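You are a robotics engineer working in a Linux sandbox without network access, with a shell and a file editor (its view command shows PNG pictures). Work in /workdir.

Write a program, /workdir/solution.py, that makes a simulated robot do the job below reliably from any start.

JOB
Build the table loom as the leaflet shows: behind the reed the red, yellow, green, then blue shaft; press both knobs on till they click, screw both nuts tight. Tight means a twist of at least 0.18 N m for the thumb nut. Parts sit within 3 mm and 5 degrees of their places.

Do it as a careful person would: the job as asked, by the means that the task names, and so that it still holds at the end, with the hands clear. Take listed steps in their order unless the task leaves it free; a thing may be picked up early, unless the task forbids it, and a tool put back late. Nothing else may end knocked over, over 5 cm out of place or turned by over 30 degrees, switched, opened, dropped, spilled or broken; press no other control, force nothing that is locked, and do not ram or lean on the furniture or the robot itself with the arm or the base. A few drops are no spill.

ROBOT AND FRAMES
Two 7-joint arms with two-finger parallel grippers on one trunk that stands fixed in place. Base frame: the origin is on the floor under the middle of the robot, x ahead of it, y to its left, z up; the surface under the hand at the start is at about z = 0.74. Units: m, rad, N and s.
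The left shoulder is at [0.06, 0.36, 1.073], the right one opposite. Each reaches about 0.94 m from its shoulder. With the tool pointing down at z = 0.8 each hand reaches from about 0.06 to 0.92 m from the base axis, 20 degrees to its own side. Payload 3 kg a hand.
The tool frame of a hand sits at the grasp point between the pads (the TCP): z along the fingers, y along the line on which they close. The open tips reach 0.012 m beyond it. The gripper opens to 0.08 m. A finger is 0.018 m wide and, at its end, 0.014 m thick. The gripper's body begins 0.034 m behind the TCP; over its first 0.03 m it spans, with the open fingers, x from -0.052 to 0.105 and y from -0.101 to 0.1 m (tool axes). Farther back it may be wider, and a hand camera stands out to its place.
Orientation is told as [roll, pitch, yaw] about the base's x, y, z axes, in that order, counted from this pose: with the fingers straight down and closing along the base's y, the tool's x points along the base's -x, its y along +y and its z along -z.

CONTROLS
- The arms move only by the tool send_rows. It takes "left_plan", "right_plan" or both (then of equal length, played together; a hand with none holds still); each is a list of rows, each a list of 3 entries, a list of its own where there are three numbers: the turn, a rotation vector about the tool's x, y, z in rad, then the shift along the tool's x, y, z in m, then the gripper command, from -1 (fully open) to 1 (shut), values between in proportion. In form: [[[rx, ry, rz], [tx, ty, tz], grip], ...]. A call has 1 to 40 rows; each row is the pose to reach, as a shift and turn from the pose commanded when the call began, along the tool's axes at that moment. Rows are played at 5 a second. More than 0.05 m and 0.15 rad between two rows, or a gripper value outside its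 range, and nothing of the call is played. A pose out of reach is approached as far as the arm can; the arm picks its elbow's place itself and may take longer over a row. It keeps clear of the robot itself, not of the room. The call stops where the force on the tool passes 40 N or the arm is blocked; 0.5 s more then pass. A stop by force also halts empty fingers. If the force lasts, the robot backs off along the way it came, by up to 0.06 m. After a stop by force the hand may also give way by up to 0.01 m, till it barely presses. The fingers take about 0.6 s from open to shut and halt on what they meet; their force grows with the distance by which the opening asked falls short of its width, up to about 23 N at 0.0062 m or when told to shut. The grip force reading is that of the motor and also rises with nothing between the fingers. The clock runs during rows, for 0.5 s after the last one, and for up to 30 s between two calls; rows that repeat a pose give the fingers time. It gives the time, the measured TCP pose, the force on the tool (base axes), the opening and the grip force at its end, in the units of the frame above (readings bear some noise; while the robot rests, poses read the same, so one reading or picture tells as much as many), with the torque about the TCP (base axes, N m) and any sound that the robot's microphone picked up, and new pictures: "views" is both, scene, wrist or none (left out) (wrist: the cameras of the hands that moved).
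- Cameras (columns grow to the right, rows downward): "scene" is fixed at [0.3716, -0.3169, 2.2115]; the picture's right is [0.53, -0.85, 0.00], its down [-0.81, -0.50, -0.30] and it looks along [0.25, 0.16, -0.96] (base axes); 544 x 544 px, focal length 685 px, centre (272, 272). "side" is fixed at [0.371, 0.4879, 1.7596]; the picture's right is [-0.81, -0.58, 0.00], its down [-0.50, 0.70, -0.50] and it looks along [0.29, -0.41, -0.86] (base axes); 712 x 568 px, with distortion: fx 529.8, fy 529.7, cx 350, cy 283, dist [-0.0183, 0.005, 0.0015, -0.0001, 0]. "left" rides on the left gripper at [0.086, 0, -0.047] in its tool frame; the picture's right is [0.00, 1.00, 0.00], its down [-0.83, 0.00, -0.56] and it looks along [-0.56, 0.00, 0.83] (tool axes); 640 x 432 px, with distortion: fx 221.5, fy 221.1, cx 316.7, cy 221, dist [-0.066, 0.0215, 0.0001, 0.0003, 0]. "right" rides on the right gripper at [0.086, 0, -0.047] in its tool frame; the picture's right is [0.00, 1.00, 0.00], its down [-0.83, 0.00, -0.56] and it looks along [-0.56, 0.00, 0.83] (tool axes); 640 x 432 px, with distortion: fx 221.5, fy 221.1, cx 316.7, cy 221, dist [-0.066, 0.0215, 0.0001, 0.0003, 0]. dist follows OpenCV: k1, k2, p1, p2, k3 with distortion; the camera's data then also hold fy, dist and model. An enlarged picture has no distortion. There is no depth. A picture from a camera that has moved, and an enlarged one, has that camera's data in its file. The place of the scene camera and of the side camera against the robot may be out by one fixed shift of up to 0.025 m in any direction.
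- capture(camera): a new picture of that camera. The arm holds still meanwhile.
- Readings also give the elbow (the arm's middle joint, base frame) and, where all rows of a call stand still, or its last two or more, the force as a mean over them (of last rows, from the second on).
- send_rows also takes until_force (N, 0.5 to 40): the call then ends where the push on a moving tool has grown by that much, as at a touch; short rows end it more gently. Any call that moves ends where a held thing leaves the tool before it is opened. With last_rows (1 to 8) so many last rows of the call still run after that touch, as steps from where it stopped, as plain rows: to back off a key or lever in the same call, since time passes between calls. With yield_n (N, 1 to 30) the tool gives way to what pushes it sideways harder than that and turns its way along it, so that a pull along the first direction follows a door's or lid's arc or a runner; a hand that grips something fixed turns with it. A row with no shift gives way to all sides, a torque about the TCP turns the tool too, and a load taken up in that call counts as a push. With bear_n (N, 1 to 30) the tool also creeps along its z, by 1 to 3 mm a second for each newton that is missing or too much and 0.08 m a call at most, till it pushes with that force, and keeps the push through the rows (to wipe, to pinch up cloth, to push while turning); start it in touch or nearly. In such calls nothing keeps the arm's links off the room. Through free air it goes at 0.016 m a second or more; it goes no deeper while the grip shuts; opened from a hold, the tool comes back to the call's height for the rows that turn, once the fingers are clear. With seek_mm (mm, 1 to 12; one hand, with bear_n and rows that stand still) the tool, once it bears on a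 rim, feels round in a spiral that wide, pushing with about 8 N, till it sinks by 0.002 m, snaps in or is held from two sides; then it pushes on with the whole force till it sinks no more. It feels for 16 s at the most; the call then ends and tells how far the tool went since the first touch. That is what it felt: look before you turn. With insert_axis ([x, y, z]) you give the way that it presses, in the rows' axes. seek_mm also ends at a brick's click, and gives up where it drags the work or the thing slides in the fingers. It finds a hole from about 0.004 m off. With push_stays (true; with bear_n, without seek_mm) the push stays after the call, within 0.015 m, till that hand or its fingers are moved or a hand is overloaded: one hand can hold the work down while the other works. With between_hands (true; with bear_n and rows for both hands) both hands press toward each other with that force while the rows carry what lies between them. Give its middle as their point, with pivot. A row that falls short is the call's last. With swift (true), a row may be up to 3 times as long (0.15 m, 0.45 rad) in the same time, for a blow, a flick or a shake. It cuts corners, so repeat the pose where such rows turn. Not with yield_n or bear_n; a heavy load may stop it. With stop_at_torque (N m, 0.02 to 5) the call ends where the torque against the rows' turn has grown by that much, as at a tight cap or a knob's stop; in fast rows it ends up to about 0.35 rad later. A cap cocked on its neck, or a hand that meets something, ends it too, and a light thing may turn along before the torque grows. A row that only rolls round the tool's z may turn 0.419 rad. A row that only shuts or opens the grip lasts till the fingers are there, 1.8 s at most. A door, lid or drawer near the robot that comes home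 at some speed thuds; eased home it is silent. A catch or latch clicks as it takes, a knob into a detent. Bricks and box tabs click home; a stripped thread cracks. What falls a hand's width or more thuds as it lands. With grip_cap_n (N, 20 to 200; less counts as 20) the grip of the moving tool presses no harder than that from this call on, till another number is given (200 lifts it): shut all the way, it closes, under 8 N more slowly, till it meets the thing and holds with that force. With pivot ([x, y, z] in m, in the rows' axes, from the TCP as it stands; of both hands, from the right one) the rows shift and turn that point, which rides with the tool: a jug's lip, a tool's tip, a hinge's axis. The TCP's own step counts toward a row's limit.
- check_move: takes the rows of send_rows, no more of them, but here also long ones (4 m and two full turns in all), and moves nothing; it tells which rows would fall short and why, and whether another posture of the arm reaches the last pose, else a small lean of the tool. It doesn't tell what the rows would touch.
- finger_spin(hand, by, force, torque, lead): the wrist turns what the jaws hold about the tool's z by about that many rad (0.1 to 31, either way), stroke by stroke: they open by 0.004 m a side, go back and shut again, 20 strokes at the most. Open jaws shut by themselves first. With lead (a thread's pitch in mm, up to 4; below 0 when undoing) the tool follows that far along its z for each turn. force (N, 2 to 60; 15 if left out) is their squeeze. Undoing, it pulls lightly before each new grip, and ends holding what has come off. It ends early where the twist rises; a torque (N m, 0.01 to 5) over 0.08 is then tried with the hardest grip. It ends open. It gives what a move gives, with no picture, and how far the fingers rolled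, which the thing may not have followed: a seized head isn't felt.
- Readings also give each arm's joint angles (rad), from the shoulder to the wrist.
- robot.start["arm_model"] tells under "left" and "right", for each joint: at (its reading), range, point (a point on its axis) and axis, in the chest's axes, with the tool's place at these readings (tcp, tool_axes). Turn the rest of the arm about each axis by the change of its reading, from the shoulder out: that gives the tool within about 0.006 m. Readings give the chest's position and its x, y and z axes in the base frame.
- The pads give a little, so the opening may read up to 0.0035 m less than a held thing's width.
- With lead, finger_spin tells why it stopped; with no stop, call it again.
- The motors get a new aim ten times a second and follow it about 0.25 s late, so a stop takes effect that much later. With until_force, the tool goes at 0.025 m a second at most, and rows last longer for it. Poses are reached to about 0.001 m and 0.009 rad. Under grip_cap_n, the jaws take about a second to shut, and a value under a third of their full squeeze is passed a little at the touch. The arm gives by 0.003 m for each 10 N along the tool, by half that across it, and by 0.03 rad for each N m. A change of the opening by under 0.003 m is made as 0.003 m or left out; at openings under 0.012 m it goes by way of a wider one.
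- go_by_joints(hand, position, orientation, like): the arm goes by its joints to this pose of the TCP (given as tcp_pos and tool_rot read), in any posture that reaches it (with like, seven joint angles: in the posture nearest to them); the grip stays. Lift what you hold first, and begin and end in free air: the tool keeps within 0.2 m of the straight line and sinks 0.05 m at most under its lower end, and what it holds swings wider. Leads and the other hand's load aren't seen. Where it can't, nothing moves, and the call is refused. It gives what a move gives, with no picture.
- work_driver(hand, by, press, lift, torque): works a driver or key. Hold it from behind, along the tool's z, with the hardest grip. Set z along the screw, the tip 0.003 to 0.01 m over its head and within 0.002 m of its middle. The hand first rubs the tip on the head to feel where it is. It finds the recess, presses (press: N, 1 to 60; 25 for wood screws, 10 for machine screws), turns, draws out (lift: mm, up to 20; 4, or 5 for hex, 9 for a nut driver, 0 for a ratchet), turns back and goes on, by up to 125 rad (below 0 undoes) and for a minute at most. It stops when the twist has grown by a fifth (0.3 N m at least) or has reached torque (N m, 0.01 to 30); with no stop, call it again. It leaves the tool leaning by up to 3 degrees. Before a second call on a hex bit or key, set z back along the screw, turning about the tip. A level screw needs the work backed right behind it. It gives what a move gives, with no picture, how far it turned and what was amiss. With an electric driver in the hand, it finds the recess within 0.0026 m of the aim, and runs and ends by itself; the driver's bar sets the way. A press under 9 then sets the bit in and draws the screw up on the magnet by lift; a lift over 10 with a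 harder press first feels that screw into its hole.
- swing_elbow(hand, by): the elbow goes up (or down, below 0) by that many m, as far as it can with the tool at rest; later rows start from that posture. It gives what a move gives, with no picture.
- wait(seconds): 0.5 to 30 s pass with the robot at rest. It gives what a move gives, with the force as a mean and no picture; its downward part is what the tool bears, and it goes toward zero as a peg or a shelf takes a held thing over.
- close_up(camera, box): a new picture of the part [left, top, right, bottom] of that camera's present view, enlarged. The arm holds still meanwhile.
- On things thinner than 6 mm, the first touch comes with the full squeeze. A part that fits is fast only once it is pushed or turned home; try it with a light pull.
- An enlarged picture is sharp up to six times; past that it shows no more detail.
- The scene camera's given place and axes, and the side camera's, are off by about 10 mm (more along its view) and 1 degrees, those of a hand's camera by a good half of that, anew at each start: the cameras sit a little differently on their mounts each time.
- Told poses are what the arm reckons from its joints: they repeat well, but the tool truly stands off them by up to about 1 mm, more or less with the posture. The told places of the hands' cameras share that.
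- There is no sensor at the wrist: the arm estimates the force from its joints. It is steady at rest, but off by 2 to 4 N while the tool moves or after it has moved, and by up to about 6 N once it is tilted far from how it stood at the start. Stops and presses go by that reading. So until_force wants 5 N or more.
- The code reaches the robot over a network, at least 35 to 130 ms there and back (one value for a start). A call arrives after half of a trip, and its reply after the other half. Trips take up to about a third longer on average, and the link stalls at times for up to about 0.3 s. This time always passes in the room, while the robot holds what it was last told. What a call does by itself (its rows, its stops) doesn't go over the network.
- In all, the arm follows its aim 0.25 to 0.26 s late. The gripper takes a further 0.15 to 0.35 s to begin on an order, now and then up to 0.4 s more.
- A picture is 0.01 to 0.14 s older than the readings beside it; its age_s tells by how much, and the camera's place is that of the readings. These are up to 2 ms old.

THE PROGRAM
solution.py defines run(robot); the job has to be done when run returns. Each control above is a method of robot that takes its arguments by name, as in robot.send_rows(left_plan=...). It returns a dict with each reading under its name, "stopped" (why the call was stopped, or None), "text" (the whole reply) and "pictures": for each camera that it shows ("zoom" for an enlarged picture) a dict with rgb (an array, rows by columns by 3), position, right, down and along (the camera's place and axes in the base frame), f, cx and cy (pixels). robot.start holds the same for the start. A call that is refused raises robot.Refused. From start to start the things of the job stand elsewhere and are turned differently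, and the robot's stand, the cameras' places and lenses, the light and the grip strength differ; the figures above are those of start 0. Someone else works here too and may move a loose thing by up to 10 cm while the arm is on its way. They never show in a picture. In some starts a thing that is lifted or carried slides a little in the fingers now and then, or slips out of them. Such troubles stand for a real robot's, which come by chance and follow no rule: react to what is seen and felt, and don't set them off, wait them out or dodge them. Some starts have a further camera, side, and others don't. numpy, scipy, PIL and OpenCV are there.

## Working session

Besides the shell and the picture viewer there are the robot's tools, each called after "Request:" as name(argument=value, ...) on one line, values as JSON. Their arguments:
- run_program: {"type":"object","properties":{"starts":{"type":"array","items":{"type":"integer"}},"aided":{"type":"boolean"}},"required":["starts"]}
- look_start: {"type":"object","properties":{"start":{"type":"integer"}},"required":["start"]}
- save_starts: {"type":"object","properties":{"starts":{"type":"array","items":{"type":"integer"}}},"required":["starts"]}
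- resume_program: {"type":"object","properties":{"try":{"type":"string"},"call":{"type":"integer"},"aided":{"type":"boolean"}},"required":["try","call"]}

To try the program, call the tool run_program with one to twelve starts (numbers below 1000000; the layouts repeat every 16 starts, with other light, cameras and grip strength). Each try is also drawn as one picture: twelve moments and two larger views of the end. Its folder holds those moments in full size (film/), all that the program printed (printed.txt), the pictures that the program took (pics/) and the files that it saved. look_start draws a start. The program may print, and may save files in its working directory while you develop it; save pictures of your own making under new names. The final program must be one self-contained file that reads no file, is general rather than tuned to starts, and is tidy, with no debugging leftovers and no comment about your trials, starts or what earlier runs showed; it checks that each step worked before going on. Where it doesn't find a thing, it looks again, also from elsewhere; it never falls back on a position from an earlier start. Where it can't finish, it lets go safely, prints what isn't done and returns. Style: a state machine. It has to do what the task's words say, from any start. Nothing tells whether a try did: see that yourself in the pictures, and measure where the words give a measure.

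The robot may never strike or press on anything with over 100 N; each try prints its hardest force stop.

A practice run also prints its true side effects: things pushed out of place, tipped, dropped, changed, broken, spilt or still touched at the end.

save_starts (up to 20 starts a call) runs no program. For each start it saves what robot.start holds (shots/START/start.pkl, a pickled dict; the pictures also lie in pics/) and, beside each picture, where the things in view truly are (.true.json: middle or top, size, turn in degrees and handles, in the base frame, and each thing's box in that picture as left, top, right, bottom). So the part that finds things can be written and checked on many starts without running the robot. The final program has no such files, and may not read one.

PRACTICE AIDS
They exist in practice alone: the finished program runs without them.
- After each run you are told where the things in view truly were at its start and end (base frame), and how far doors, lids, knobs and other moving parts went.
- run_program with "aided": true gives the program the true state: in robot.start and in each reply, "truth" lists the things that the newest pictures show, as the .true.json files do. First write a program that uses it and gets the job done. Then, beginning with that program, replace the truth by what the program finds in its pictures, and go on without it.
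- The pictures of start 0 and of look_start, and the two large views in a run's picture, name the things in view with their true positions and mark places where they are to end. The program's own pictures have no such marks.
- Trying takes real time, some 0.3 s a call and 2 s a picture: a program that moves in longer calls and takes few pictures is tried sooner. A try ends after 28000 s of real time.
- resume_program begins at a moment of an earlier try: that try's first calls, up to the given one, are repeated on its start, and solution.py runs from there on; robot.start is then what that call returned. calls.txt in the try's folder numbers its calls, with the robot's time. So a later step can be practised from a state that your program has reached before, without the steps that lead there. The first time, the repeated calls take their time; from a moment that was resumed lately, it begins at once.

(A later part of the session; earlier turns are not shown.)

```bash
cd /workdir && ls && wc -l src/*.py && cat runs/041_start1005/log.txt | head -150
```

```text
dev
log.txt
pics
runs
shots
solution.py
src
src_ctx6
start0
tmp
tools
   79 src/10_geom.py
  169 src/20_shape.py
   47 src/25_parts.py
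  217 src/30_view.py
  239 src/35_find.py
  202 src/40_arm.py
  144 src/50_bench.py
  319 src/60_plan.py
  238 src/70_hands.py
  423 src/90_machine.py
 2077 total
[1] survey c0 t0 
   calibrate [np.float64(0.63), np.float64(0.83)] [  1.2  -9.9   2.9  -8.   -3.9 -17.5] [  811.1   -45.8   738.7    -0.8     0.1 -1653.2]
   calibrate [np.float64(0.89), np.float64(0.7)] [-1.8 -1.2  4.  -6.3 -4.8 -4.2] [  810.7   -46.    739.2    -1.4     0.2 -1655.3]
   stock []
[2] choose c47 t95 
stile -1 90 inf
stile 1 90 inf
heddle stopped in row 4 (right hand): the force on the tool changed by as much as was asked; the commanded pose now lies on the row's line, as far along as the tool got [  0.8  -0.2 -12.9   1.1   1.6  -6.3] [-0.1 -3.8  0.1]
   heddle
[3] sight c53 t137 park nut l
   sight 0.86 [-1.   2.1  0.4 -0.   0.   0. ]
[4] take c57 t148 
   take 24.90 False [ 0.2  0.5 -0.2  1.   2.   1.8] [1.1 1.2 1.7]
DROP 0 nut row 2 moved [ -2.3 -97.4  49.9]
  truth [] was [0.619, 0.311, 0.74]
   drop0
[5] sight c69 t172 park knob l
   sight 0.00 [ 2.9 -5.3  0.2  0.   0.  -0. ]
setback knob the knob is not where it was
[6] sight c73 t186 park nut l
   sight 0.88 [ 0.1  1.8  0.3 -0.   0.   0. ]
[7] take c75 t191 
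   take 25.20 False [ 0.3  0.2 -0.5 -0.  -2.  -1.8] [-0.4  0.3  2.4]
DROP 2 nut row 1 moved [ 22.5 -48.8  40.4]
  truth [] was [0.553, 0.077, 0.74]
   drop2
[8] sight c87 t215 park knob r
   sight 0.80 [-0.6  0.7 -0.8 -0.   0.   0. ]
[9] take c91 t227 
   take 33.90 False [ 0.4  0.   0.1 -2.  -2.1  1.8] [-1.7 -3.6  2.4]
DROP 3 knob row 3 moved [ 40.   55.8 100.6]
  truth [] was [0.569, -0.101, 0.739]
   drop3
[10] sight c103 t252 park cloth roller r
   sight 0.64 [  0.4   1.1  -1.2  -0.   -0.2 -19.7]
[11] take c108 t262 
   take 30.20 False [-0.9 -0.  -0.6 -2.  -2.2 -5.3] [ 2.1 -1.5  3.3]
DROP 4 cloth roller row 2 moved [ 7.7 96.5 51.2]
  truth [('cloth roller', [0.589, -0.361, 0.769], 37.0, 94), ('warp roller', [0.662, -0.373, 0.761], -180.0, 90)] was [0.587, -0.366, 0.759]
   drop4
[12] sight c120 t288 park warp roller r
   sight 0.69 [-0.1  0.8 -0.2  0.  -0.9  0.6]
[13] take c124 t294 
   take 30.20 False [ -0.2  -0.2  -2.7 -15.4  -6.8  -2.9] [-1.3 -2.7  8.2]
DROP 5 warp roller row 1 moved [-5.7 33.7 64.4]
  truth [('cloth roller', [0.589, -0.361, 0.769], 44.0, 94), ('warp roller', [0.661, -0.374, 0.761], 180.0, 90)] was [0.661, -0.366, 0.76]
   drop5
[14] sight c138 t322 park yellow shaft r
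   sight 0.00 [-0.8 -1.6 -0.3  0.  -0.1 -1. ]
setback yellow shaft the yellow shaft is not where it was
[15] sight c146 t340 park blue shaft r
   sight 0.93 [-0.3 -0.5 -1.2 -0.   0.4 -3.5]
[16] take c150 t344 
   take 5.60 False [-0.1 -0.3 -0.8  1.8  0.3  0.5] [-1.7 -3.1  3.4]
DROP 7 blue shaft row 2 moved [ -0.3  -0.3 120.3]
  truth [('red heddle shaft', [0.84, -0.34, 0.797], -90.0, 0), ('yellow heddle shaft', [0.761, -0.34, 0.797], -90.0, 6), ('green heddle shaft', [0.882, -0.34, 0.797], -90.0, 0), ('blue heddle shaft', [0.803, -0.341, 0.797], -90.0, 6)] was [0.798, -0.341, 0.744]
   drop7
[17] sight c162 t366 park red shaft r
   sight 0.80 [-0.4  0.1 -1.6 -3.3  0.2  2.2]
[18] take c166 t371 
   take 5.90 False [ 0.   1.2  0.3 -9.4  1.9  3.9] [-4.7 -3.8  1.4]
DROP 8 red shaft row 3 moved [-38.5  51.3 101.6]
  truth [('red heddle shaft', [0.837, -0.339, 0.792], -90.0, 52), ('yellow heddle shaft', [0.761, -0.34, 0.797], -90.0, 6), ('green heddle shaft', [0.887, -0.34, 0.797], -90.0, 6), ('blue heddle shaft', [0.793, -0.341, 0.797], -90.0, 6)] was [0.84, -0.34, 0.744]
   drop8
[19] sight c179 t398 park green shaft r
   sight 0.01 [-1.7  0.4 -0.1 -0.4  0.   3.8]
setback green shaft the green shaft is not where it was
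[20] sight c186 t410 park reed r
   sight 0.76 [-1.8 -0.5 -1.6 -0.4  1.2 -2.3]
[21] take c191 t416 
   take 11.20 False [ -0.1   2.3  -0.7 -16.   -2.    3.6] [-3.4 -2.1  2.5]
DROP 10 reed row 2 moved [ -3.   -0.2 120.8]
setback reed the right hand did not get to its place: out of reach
[22] sight c201 t435 park post r
   sight 0.80 [ 1.  -1.6 -1.5 -1.3  0.7  8.8]
[23] take c206 t442 
   take 22.10 False [ 0.3  0.4 -0.1 -0.4  0.3 -0.7] [-1.7 -2.6  3.6]
DROP 11 post row 1 moved [  0.4   0.4 105.1]
  truth [('castle post', [0.81, -0.484, 0.837], -125.0, 0), ('castle post', [0.718, -0.709, 0.751], 24.0, 90)] was [0.802, -0.573, 0.738]
   drop11
[24] sight c218 t466 park post r
   sight 0.78 [-0.7 -0.3 -1.9 -2.5  1.1 -0.9]
[25] take c223 t476 
   take 22.10 False [-0.3  0.4 -0.3  0.2  0.5  4.7] [-2.2 -3.4  1.9]
   TEXT send_rows ['heard: thud']
DROP 12 post row 2 moved [ -0.4   0.4 119.7]
  truth [('castle post', [0.808, -0.48, 0.837], -125.0, 0), ('castle post', [0.718, -0.709, 0.751], 24.0, 90)] was [0.809, -0.483, 0.738]
   drop12
[26] sight c235 t499 park side l
   sight 0.60 [-1.  -0.4 -0.8 -0.1  0.6 -1. ]
[27] take c240 t510 
   take 16.00 False [ 0.   0.2 -0.1  3.9  1.7  2.3] [1.8 0.8 1.1]
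DROP 13 side row 2 moved [  0.3  -0.2 119.8]
  truth [('loom side', [0.788, 0.407, 0.79], -98.0, 0), ('loom side', [0.829, 0.502, 0.79], -79.0, 0)] was [0.813, 0.499, 0.74]
   drop13
[28] sight c253 t537 park side l
   sight 0.77 [-0.1  0.1  0.3  0.   1.  -0.5]
[29] take c257 t543 
   take 16.00 False [ 0.  -0.6  0.4 -0.9  0.8 -3. ] [2.  1.1 1.4]
DROP 14 side row 1 moved [-24.  -59.6  40.3]
  truth [('loom side', [0.786, 0.407, 0.79], -97.0, 0), ('loom side', [0.829, 0.502, 0.79], -79.0, 0)] was [0.788, 0.406, 0.739]
   drop14
[30] sight c269 t568 park castle top l
   sight 0.97 [-0.8  0.1 -0.2  0.   0.8  0.1]
[31] take c273 t574 
setback castle top the fingers met something on their way to the castle top
[32] sight c277 t583 park reed cap l
   sight 1.00 [-0.6 -0.4 -0.5 -0.   0.2 -1.3]
[33] take c281 t588 
   take 21.30 False [-0.2 -0.4  0.  -2.5 -5.7 -2.7] [0.4 1.2 0.8]
DROP 16 reed cap row 2 moved [-58.  -82.5  48.8]
  truth [('reed cap', [0.788, 0.216, 0.751], -7.0, 90)] was [0.823, 0.254, 0.739]
   drop16
[34] sight c294 t614 park beam l
   sight 1.00 [-1.3  2.8  0.1 -0.   0.1 -7.7]
[35] take c298 t620 
setback beam the fingers met something on their way to the beam
[36] sight c302 t630 park beam l
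   sight 1.00 [ 1.3 -0.7 -0.2 -0.  -0.1  0.1]
[37] take c306 t635 
   take 16.00 False [-0.7  0.  -0.5 -3.1 -3.6  3.7] [1.6 0.4 1.1]
DROP 18 beam row 2 moved [-64.4 -64.5  53.3]
  truth [('breast beam', [0.792, 0.12, 0.753], -3.0, 0), ('breast beam', [0.787, 0.192, 0.753], -4.0, 0)] was [0.825, 0.148, 0.739]
   drop18
```

```bash
cd /workdir; cat dev/x_drop.py; ls runs/041_start1005
```

```text
def _choose(self):
    bench=self.bench;rng=np.random.default_rng(int(bench.base.pose[0,3]*1e5))
    def truth_of(name):
        t=P.last.get('truth') or []
        return [(x['name'],x['centre'],x['yaw'],x['tilt']) for x in (t['things'] if isinstance(t,dict) else t) if name.split()[-1] in x['name']]
    # heddle test on the front shaft
    arm=self.arms[1]
    front=min((p for p in bench.parts if p.kind.form=='shaft'),key=lambda p:p.pose[0,3])
    best=None
    for sx in (-1,1):
        for yaw in (90,-90):
            for tilt in (45,):
                tool=front.pose@tool_at((sx*.07675,0,.078),yaw*DEG,tilt*DEG)
                if tool[0,2]>0.3:
                    c=strain(arm,bench.room(),[tool,backed(tool,.03)],.0125+.008);print('stile',sx,yaw,c)
                    if not best or c<best[0]: best=c,tool
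    tool=best[1]
    try:
        arm.opening=.0205
        self.travel(arm,backed(tool,.05));arm.go(backed(tool,.025),step=.01)
        st=arm.close_in(tool,6);print('heddle',st,six(inverse(tool)@arm.pose),arm.force)
        v=[arm.look(apply(front.pose,front.shape.corners))]
        if not st:
            arm.jaws(SHUT);print('width',arm.width*1e3);v.append(arm.look(apply(front.pose,front.shape.corners)));arm.jaws(.0205)
        note('heddle',v,[(front.shape,front.pose)])
        arm.go(backed(tool,.05),step=.01)
    except Setback as e: print('heddle',e)
    order=[p for p in bench.parts if p is not bench.base]
    rank=dict(knob=0,nut=0,roller=1,shaft=2,reed=3,post=4,side=5,top=6,cap=7,beam=8)
    order.sort(key=lambda p:(rank[p.kind.form],p.pose[0,3] if p.kind.form in('shaft','roller','post') else -p.pose[1,3]))
    for k,part in enumerate(order):
        try:
            tk=worked_out(holds(self.arms,part),taker(bench,part,part.pose))
            if not tk: print('no grip',part.name);continue
            c,arm,grip,taking=tk[0]
            move=self.move=Move(c,arm,part,grip,taking,part.pose)
            Builder.__dict__['sight'](self);Builder.__dict__['take'](self)
            arm.go(raised(arm.pose,.025),step=.008)
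            goal=arm.drawn_in(shift(.61-arm.point[0],bench.base.pose[1,3]-arm.point[1],0.1 if part.kind.form not in('shaft','reed') else .16)@arm.pose)
            way=arm.through(arm.pose,self.route(arm,goal),step=.035)
            n=int(rng.integers(1,4));arm.aim=arm.pose
            plan=arm.plan(way[:n+2]);rows=plan[arm.name+'_plan']
            for r in rows[n-1:]: r[2]=1-2*(part.grasp.width+.005)/.08
            p0=arm.point.copy()
            arm.read(P.send_rows(**plan));arm.aim=arm.pose;arm.load=None;arm.opening=arm.width
            lastpose=arm.pose@arm.held
            print('DROP',k,part.name,'row',n,'moved',(arm.point-p0)*1e3)
            arm.go(arm.drawn_in(backed(arm.pose,.04)),step=.02)
            views=self.look_around(lastpose[:3,3])
            print('  truth',truth_of(part.name),'was',np.round(part.pose[:3,3],3).tolist())
            T=P.last.get('truth')
            open('drop_%02d.pkl'%k,'wb').write(dumps((part.name,bench.parts.index(part),lastpose,views,bench,T)))
            note('drop%d'%k,views,[(part.shape,part.pose)])
            if part.kind.form in('shaft','reed','post','side'): part.pose=shift(5,0,0)@part.pose
        except Setback as e:
            print('setback',part.name,e);self.lost=None
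            try: self.clear_hands()
            except Setback as e: print(e)
    raise Stop
Builder.choose=_choose
calls.txt
ck_001_survey_call0.pkl
ck_002_choose_call47.pkl
ck_003_sight_call53.pkl
ck_004_take_call57.pkl
ck_005_sight_call69.pkl
ck_006_sight_call73.pkl
ck_007_take_call75.pkl
ck_008_sight_call87.pkl
ck_009_take_call91.pkl
ck_010_sight_call103.pkl
ck_011_take_call108.pkl
ck_012_sight_call120.pkl
ck_013_take_call124.pkl
ck_014_sight_call138.pkl
ck_015_sight_call146.pkl
ck_016_take_call150.pkl
ck_017_sight_call162.pkl
ck_018_take_call166.pkl
ck_019_sight_call179.pkl
ck_020_sight_call186.pkl
ck_021_take_call191.pkl
ck_022_sight_call201.pkl
ck_023_take_call206.pkl
ck_024_sight_call218.pkl
ck_025_take_call223.pkl
ck_026_sight_call235.pkl
ck_027_take_call240.pkl
ck_028_sight_call253.pkl
ck_029_take_call257.pkl
ck_030_sight_call269.pkl
ck_031_take_call273.pkl
ck_032_sight_call277.pkl
ck_033_take_call281.pkl
ck_034_sight_call294.pkl
ck_035_take_call298.pkl
ck_036_sight_call302.pkl
ck_037_take_call306.pkl
drop_00.pkl
drop_02.pkl
drop_03.pkl
drop_04.pkl
drop_05.pkl
drop_07.pkl
drop_08.pkl
drop_11.pkl
drop_12.pkl
drop_13.pkl
drop_14.pkl
drop_16.pkl
drop_18.pkl
film
film.png
log.txt
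log_end.txt
ov_047_stock.jpg
ov_052_heddle.jpg
ov_057_sight.jpg
ov_069_drop0.jpg
ov_071_sight.jpg
ov_075_sight.jpg
ov_087_drop2.jpg
ov_091_sight.jpg
ov_103_drop3.jpg
ov_108_sight.jpg
ov_120_drop4.jpg
ov_124_sight.jpg
ov_138_drop5.jpg
ov_143_sight.jpg
ov_150_sight.jpg
ov_162_drop7.jpg
ov_166_sight.jpg
ov_179_drop8.jpg
ov_183_sight.jpg
ov_191_sight.jpg
ov_206_sight.jpg
ov_218_drop11.jpg
ov_223_sight.jpg
ov_235_drop12.jpg
ov_240_sight.jpg
ov_253_drop13.jpg
ov_257_sight.jpg
ov_269_drop14.jpg
ov_273_sight.jpg
ov_281_sight.jpg
ov_294_drop16.jpg
ov_298_sight.jpg
ov_306_sight.jpg
ov_319_drop18.jpg
pics
printed.txt
solution.py
```

```bash
cd /workdir && cat src/10_geom.py src/20_shape.py src/25_parts.py
```

```text
import copy
import itertools

import cv2
import numpy as np
from scipy.spatial.transform import Rotation

MM = 0.001
DEG = np.pi / 180
UP = np.array([0.0, 0.0, 1.0])
HANDS = ("left", "right")


# ---------------------------------------------------------------- rigid motions

def shift(x=0.0, y=0.0, z=0.0):
    pose = np.eye(4)
    pose[:3, 3] = x, y, z
    return pose


def turn(x=0.0, y=0.0, z=0.0):
    pose = np.eye(4)
    pose[:3, :3] = cv2.Rodrigues(np.array([x, y, z], float))[0]
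    return pose


def twist(six):
    """The pose that shifts by the first three numbers and turns by the last three."""
    pose = turn(*six[3:])
    pose[:3, 3] = six[:3]
    return pose


def untwist(pose):
    return np.r_[pose[:3, 3], Rotation.from_matrix(pose[:3, :3]).as_rotvec()]


def inverse(pose):
    return np.linalg.inv(pose)


def apply(pose, points):
    return points @ pose[:3, :3].T + pose[:3, 3]


def upright(x, y, z, yaw):
    return shift(x, y, z) @ turn(z=yaw)


def yaw_of(pose):
    return np.arctan2(pose[1, 0], pose[0, 0])


def wrap(angle, period=2 * np.pi):
    return (angle + period / 2) % period - period / 2


def unit(vectors):
    return vectors / (np.linalg.norm(vectors, axis=-1, keepdims=True) + 1e-12)


def apart(a, b):
    """Distance and angle between two poses."""
    six = untwist(inverse(a) @ b)
    return np.linalg.norm(six[:3]), np.linalg.norm(six[3:])


def around(point, half):
    """The corners of a cube about a point."""
    return np.array(list(itertools.product((-half, half), repeat=3))) + point


def blend(a, b, share):
    pose = a @ turn(*untwist(inverse(a) @ b)[3:] * share)
    pose[:3, 3] = a[:3, 3] + (b[:3, 3] - a[:3, 3]) * share
    return pose


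# ---------------------------------------------------------------- solids

def block(x, y, z):
    """A box from three spans in mm; a single number is a width about zero."""
    spans = [(-s / 2, s / 2) if np.isscalar(s) else sorted(s) for s in (x, y, z)]
    return np.array(spans, float).T * MM


def rod(axis, span, diameter, at=(0, 0, 0)):
    """A cylinder along a local axis, in mm."""
    return axis, np.array(sorted(span)) * MM, diameter / 2 * MM, np.array(at, float) * MM


def along_edge(a, b):
    length = np.linalg.norm(b - a) / MM
    count = max(3, int(3.2 * np.sqrt(length)))
    inset = min(0.25, 1.0 / length)
    share = np.linspace(inset, 1 - inset, count)[:, None]
    return a + share * (b - a), np.tile(unit(b - a), (count, 1))


def round_rim(axis, level, radius, at):
    angle = np.linspace(0, 2 * np.pi, int(12 * np.sqrt(radius / MM)), endpoint=False)[:, None]
    u, v, w = np.roll(np.eye(3), -axis - 1, axis=0)
    out = np.cos(angle) * u + np.sin(angle) * v
    return at + level * w + radius * out, np.cross(w, out)


class Shape:
    """Blocks less cuts, plus rods. Holes and printed patches add only edges; a plain solid shows only its contour."""

    def __init__(self, blocks=(), cuts=(), rods=(), holes=(), patches=(), plain=False):
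        self.rods, self.plain = list(rods), plain
        edges = []
        self.boxes = np.zeros((0, 2, 3))
        if len(blocks):
            self._carve(blocks, cuts, edges)
        for axis, span, radius, at in list(rods) + list(holes):
            edges += [round_rim(axis, level, radius, at) for level in span]
        for low, high in patches:
            corners = [np.where(pick, high, low) for pick in ((0, 0, 0), (1, 0, 0), (1, 1, 0), (0, 1, 0))]
            edges += [along_edge(corners[k - 1], corners[k]) for k in range(4)]
        self.points = np.vstack([e[0] for e in edges])
        self.tangents = np.vstack([e[1] for e in edges])
        filled = list(self.boxes)
        for axis, span, radius, at in self.rods:
            filled.append(np.array([at - radius, at + radius]))
            filled[-1][:, axis] = span
        self.filled = np.array(filled)
        self.bounds = np.array([self.filled[:, 0].min(0), self.filled[:, 1].max(0)])
        self.corners = np.array(list(itertools.product(*self.bounds.T)))

    def _carve(self, blocks, cuts, edges):
        ticks = [np.unique(np.round([b[:, k] for b in list(blocks) + list(cuts)], 7)) for k in range(3)]
        middles = np.stack(np.meshgrid(*[(t[1:] + t[:-1]) / 2 for t in ticks], indexing="ij"), -1)

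        def inside(boxes):
            found = np.zeros(middles.shape[:3], bool)
            for low, high in boxes:
                found |= np.all((middles > low) & (middles < high), -1)
            return found

        solid = inside(blocks) & ~inside(cuts)
        padded = np.pad(solid, 1).astype(int)
        for axis in range(3):
            order = np.roll([0, 1, 2], -axis)
            cells = padded.transpose(order)
            crease = (cells[:, 1:, 1:] + cells[:, :-1, 1:] + cells[:, 1:, :-1] + cells[:, :-1, :-1]) % 2
            for j, k in np.argwhere(crease.any(0)):
                for run in np.flatnonzero(np.diff(crease[:, j, k])).reshape(-1, 2):
                    ends = np.zeros((2, 3))
                    ends[:, order] = [[ticks[order[0]][i], ticks[order[1]][j], ticks[order[2]][k]] for i in run]
                    edges.append(along_edge(*ends))
        boxes, rest = [], solid.copy()
        while rest.any():
            low = np.argwhere(rest)[0]
            high = low + 1
            for axis in range(3):
                while high[axis] < solid.shape[axis]:
                    wider = high + np.eye(3, dtype=int)[axis]
                    if not solid[tuple(map(slice, low, wider))].all():
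                        break
                    high = wider
            rest[tuple(map(slice, low, high))] = False
            boxes.append([[ticks[k][end[k]] for k in range(3)] for end in (low, high)])
        self.boxes = np.array(boxes)

    def outline(self, eye):
        """Points and tangents of all edges, with the flanks of the rods as seen from eye."""
        points, tangents = [self.points], [self.tangents]
        for axis, span, radius, at in self.rods:
            w = np.eye(3)[axis]
            to_eye = (eye - at) * (1 - w)
            near = min(radius / (np.linalg.norm(to_eye) + 1e-9), 1.0)
            for side in (-1, 1):
                out = near * unit(to_eye) + side * np.sqrt(1 - near ** 2) * np.cross(w, unit(to_eye))
                flank = along_edge(*(at + radius * out + level * w for level in span))
                points.append(flank[0])
                tangents.append(flank[1])
        points, tangents = np.vstack(points), np.vstack(tangents)
        if self.plain:
            aside = 0.0004 * unit(np.cross(tangents, points - eye))
            inner = np.all([self.hides(eye, 3 * (points + side * aside) - 2 * eye) for side in (-1, 1)], 0)
            return points[~inner], tangents[~inner]
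        return points, tangents

    def hides(self, eye, points, swell=-0.00015):
        """Which points lie behind or in this solid, seen from eye; all in its own frame."""
        ray = points - eye
        ray = np.where(np.abs(ray) < 1e-9, 1e-9, ray)
        low = (self.boxes[:, None, 0] - swell - eye) / ray
        high = (self.boxes[:, None, 1] + swell - eye) / ray
        enter, leave = np.minimum(low, high).max(-1), np.maximum(low, high).min(-1)
        hidden = ((enter < leave) & (enter < 1) & (leave > 0)).any(0)
        for axis, span, radius, at in self.rods:
            across = 1 - np.eye(3)[axis]
            a, b = (ray ** 2) @ across, ray @ ((eye - at) * across)
            square = b ** 2 - a * ((eye - at) ** 2 @ across - (radius + swell) ** 2)
            root = np.sqrt(np.maximum(square, 0))
            ends = (span[:, None] + [[-swell], [swell]] - eye[axis]) / ray[:, axis]
            enter = np.maximum((-b - root) / a, ends.min(0))
            leave = np.minimum((-b + root) / a, ends.max(0))
            hidden |= (square > 0) & (enter < leave) & (enter < 1) & (leave > 0)
        return hidden


class Group:
    """Several shapes, each at a place in a common frame, that are fitted to a picture as one."""

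    def __init__(self, members):
        self.members = members
        self.corners = np.vstack([apply(place, shape.corners) for shape, place in members])

    def outline(self, eye):
        edges = [(place, *shape.outline(apply(inverse(place), eye))) for shape, place in self.members]
        return (np.vstack([apply(place, points) for place, points, _ in edges]),
                np.vstack([tangents @ place[:3, :3].T for place, _, tangents in edges]))

    def hides(self, eye, points):
        backs = [(shape, inverse(place)) for shape, place in self.members]
        return np.any([shape.hides(apply(back, eye), apply(back, points)) for shape, back in backs], 0)


class Room:
    """The boxes of a number of placed solids, for asking how near something comes to them."""

    def __init__(self, solids):
        self.middles = np.vstack([apply(pose, shape.filled.mean(1)) for shape, pose in solids])
        self.axes = np.vstack([np.tile(pose[:3, :3].T, (len(shape.filled), 1, 1)) for shape, pose in solids])
        self.halves = np.vstack([(shape.filled[:, 1] - shape.filled[:, 0]) / 2 for shape, _ in solids])

    def gap(self, boxes, pose, most=0.04):
        """The least distance of boxes at pose from the solids, as far as a parting plane shows it."""
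        middles, halves, own = apply(pose, boxes.mean(1)), (boxes[:, 1] - boxes[:, 0]) / 2, pose[:3, :3].T
        between = self.middles[:, None] - middles
        rough = np.abs(between @ own.T) - halves - np.einsum("mj,mjk->mk", self.halves, np.abs(self.axes @ own.T))[:, None]
        solid, box = np.nonzero(rough.max(2) < most)
        if not len(solid):
            return most
        axes = self.axes[solid]
        crossed = unit(np.cross(axes[:, :, None], own).reshape(-1, 9, 3))
        normals = np.concatenate([axes, crossed], 1)
        gaps = (np.abs(np.einsum("nad,nd->na", normals, between[solid, box]))
                - np.einsum("naj,nj->na", np.abs(normals @ axes.transpose(0, 2, 1)), self.halves[solid])
                - np.einsum("naj,nj->na", np.abs(normals @ own.T), halves[box]))
        gaps[np.abs(normals).sum(2) < 0.5] = -1
        return min(most, np.maximum(gaps.max(1), rough[solid, box].max(1)).min())


# ---------------------------------------------------------------- the parts of the loom
# Each part has its origin under its middle, its length along x and its thickness along y.
# The base has x to the weaver's right and y to the back.

def pair(make):
    return [make(-1), make(1)]


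def about(middle, width):
    return middle - width / 2, middle + width / 2


SHAPES = {
    "base": Shape(
        [block(270, 324, (0, 26))],
        pair(lambda s: block(about(113 * s, 16.8), 300.8, (10, 26)))
        + pair(lambda s: block(about(87 * s, 22.8), about(14, 106.8), (10, 26)))
        + [block(170.8, about(-58, 8.8), (10, 26))],
        patches=[block(90.4, about(-143, 26.4), (26, 26))]),
    "side": Shape(
        [block(300, 16, (0, 100))],
        pair(lambda s: block(about(92 * s, 11.2), 16, (64, 100)))
        + pair(lambda s: block(about(132 * s, 17), 16, (90, 100)))),
    "beam": Shape([block(268, 16, (0, 26))], pair(lambda s: block(about(113 * s, 17), 16, (0, 6)))),
    "post": Shape(
        [block(106, 22, (0, 166))],
        [block(about(x, 7), (3.5, 11), (52, 166)) for x in (-36, -12, 12, 36)],
        [rod(2, (166, 194), 6, (0, -4, 0))]),
    "top": Shape([block(212, 44, (0, 16))], holes=pair(lambda s: rod(2, (0, 16), 7, (91 * s, 0, 0)))),
    "cap": Shape([block(190, 22, (0, 24))], [block(170.8, 8.8, (0, 10))]),
    "shaft": Shape([block(166, 6, (0, 105))], [block(141, 6, (11, 90))]),
    "reed": Shape([block(170, 8, (0, 135))], [block(146, 8, (62, 121))]),
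    "roller": Shape(rods=[rod(0, (-123, 141.5), 10), rod(0, (-103, 103), 26), rod(0, (-70, 70), 31)]),
    "knob": Shape(rods=[rod(2, (0, 8), 21.5), rod(2, (8.3, 20), 33), rod(2, (20, 22.2), 28)], plain=True),
    "nut": Shape(rods=[rod(2, (0, 6.6), 13.6), rod(2, (6.6, 14.5), 24.5), rod(2, (14.5, 16), 23.3)],
                 holes=[rod(2, (0, 16), 6.45)]),
}
# The fixed stand under a part as it is delivered, and the coloured piece of a part.
RACK = Shape([block(186, 50, (-5, 15))], [block(171, 9, (0, 15))])
CRADLE = Shape(pair(lambda s: block(about(112.5 * s, 12), 74, (-21, 7)))
               + pair(lambda s: block(213, about(37 * s, 16), (-21, -13))))
STANDS = {"shaft": RACK, "reed": RACK, "roller": CRADLE}
STUB = Shape(rods=[rod(2, (-2, 18.5), 10)])
MARKS = {"shaft": Shape([block(166, 6, (90, 105))], plain=True),
         "roller": Shape(rods=[rod(0, (-70, 70), 31)], plain=True)}
```

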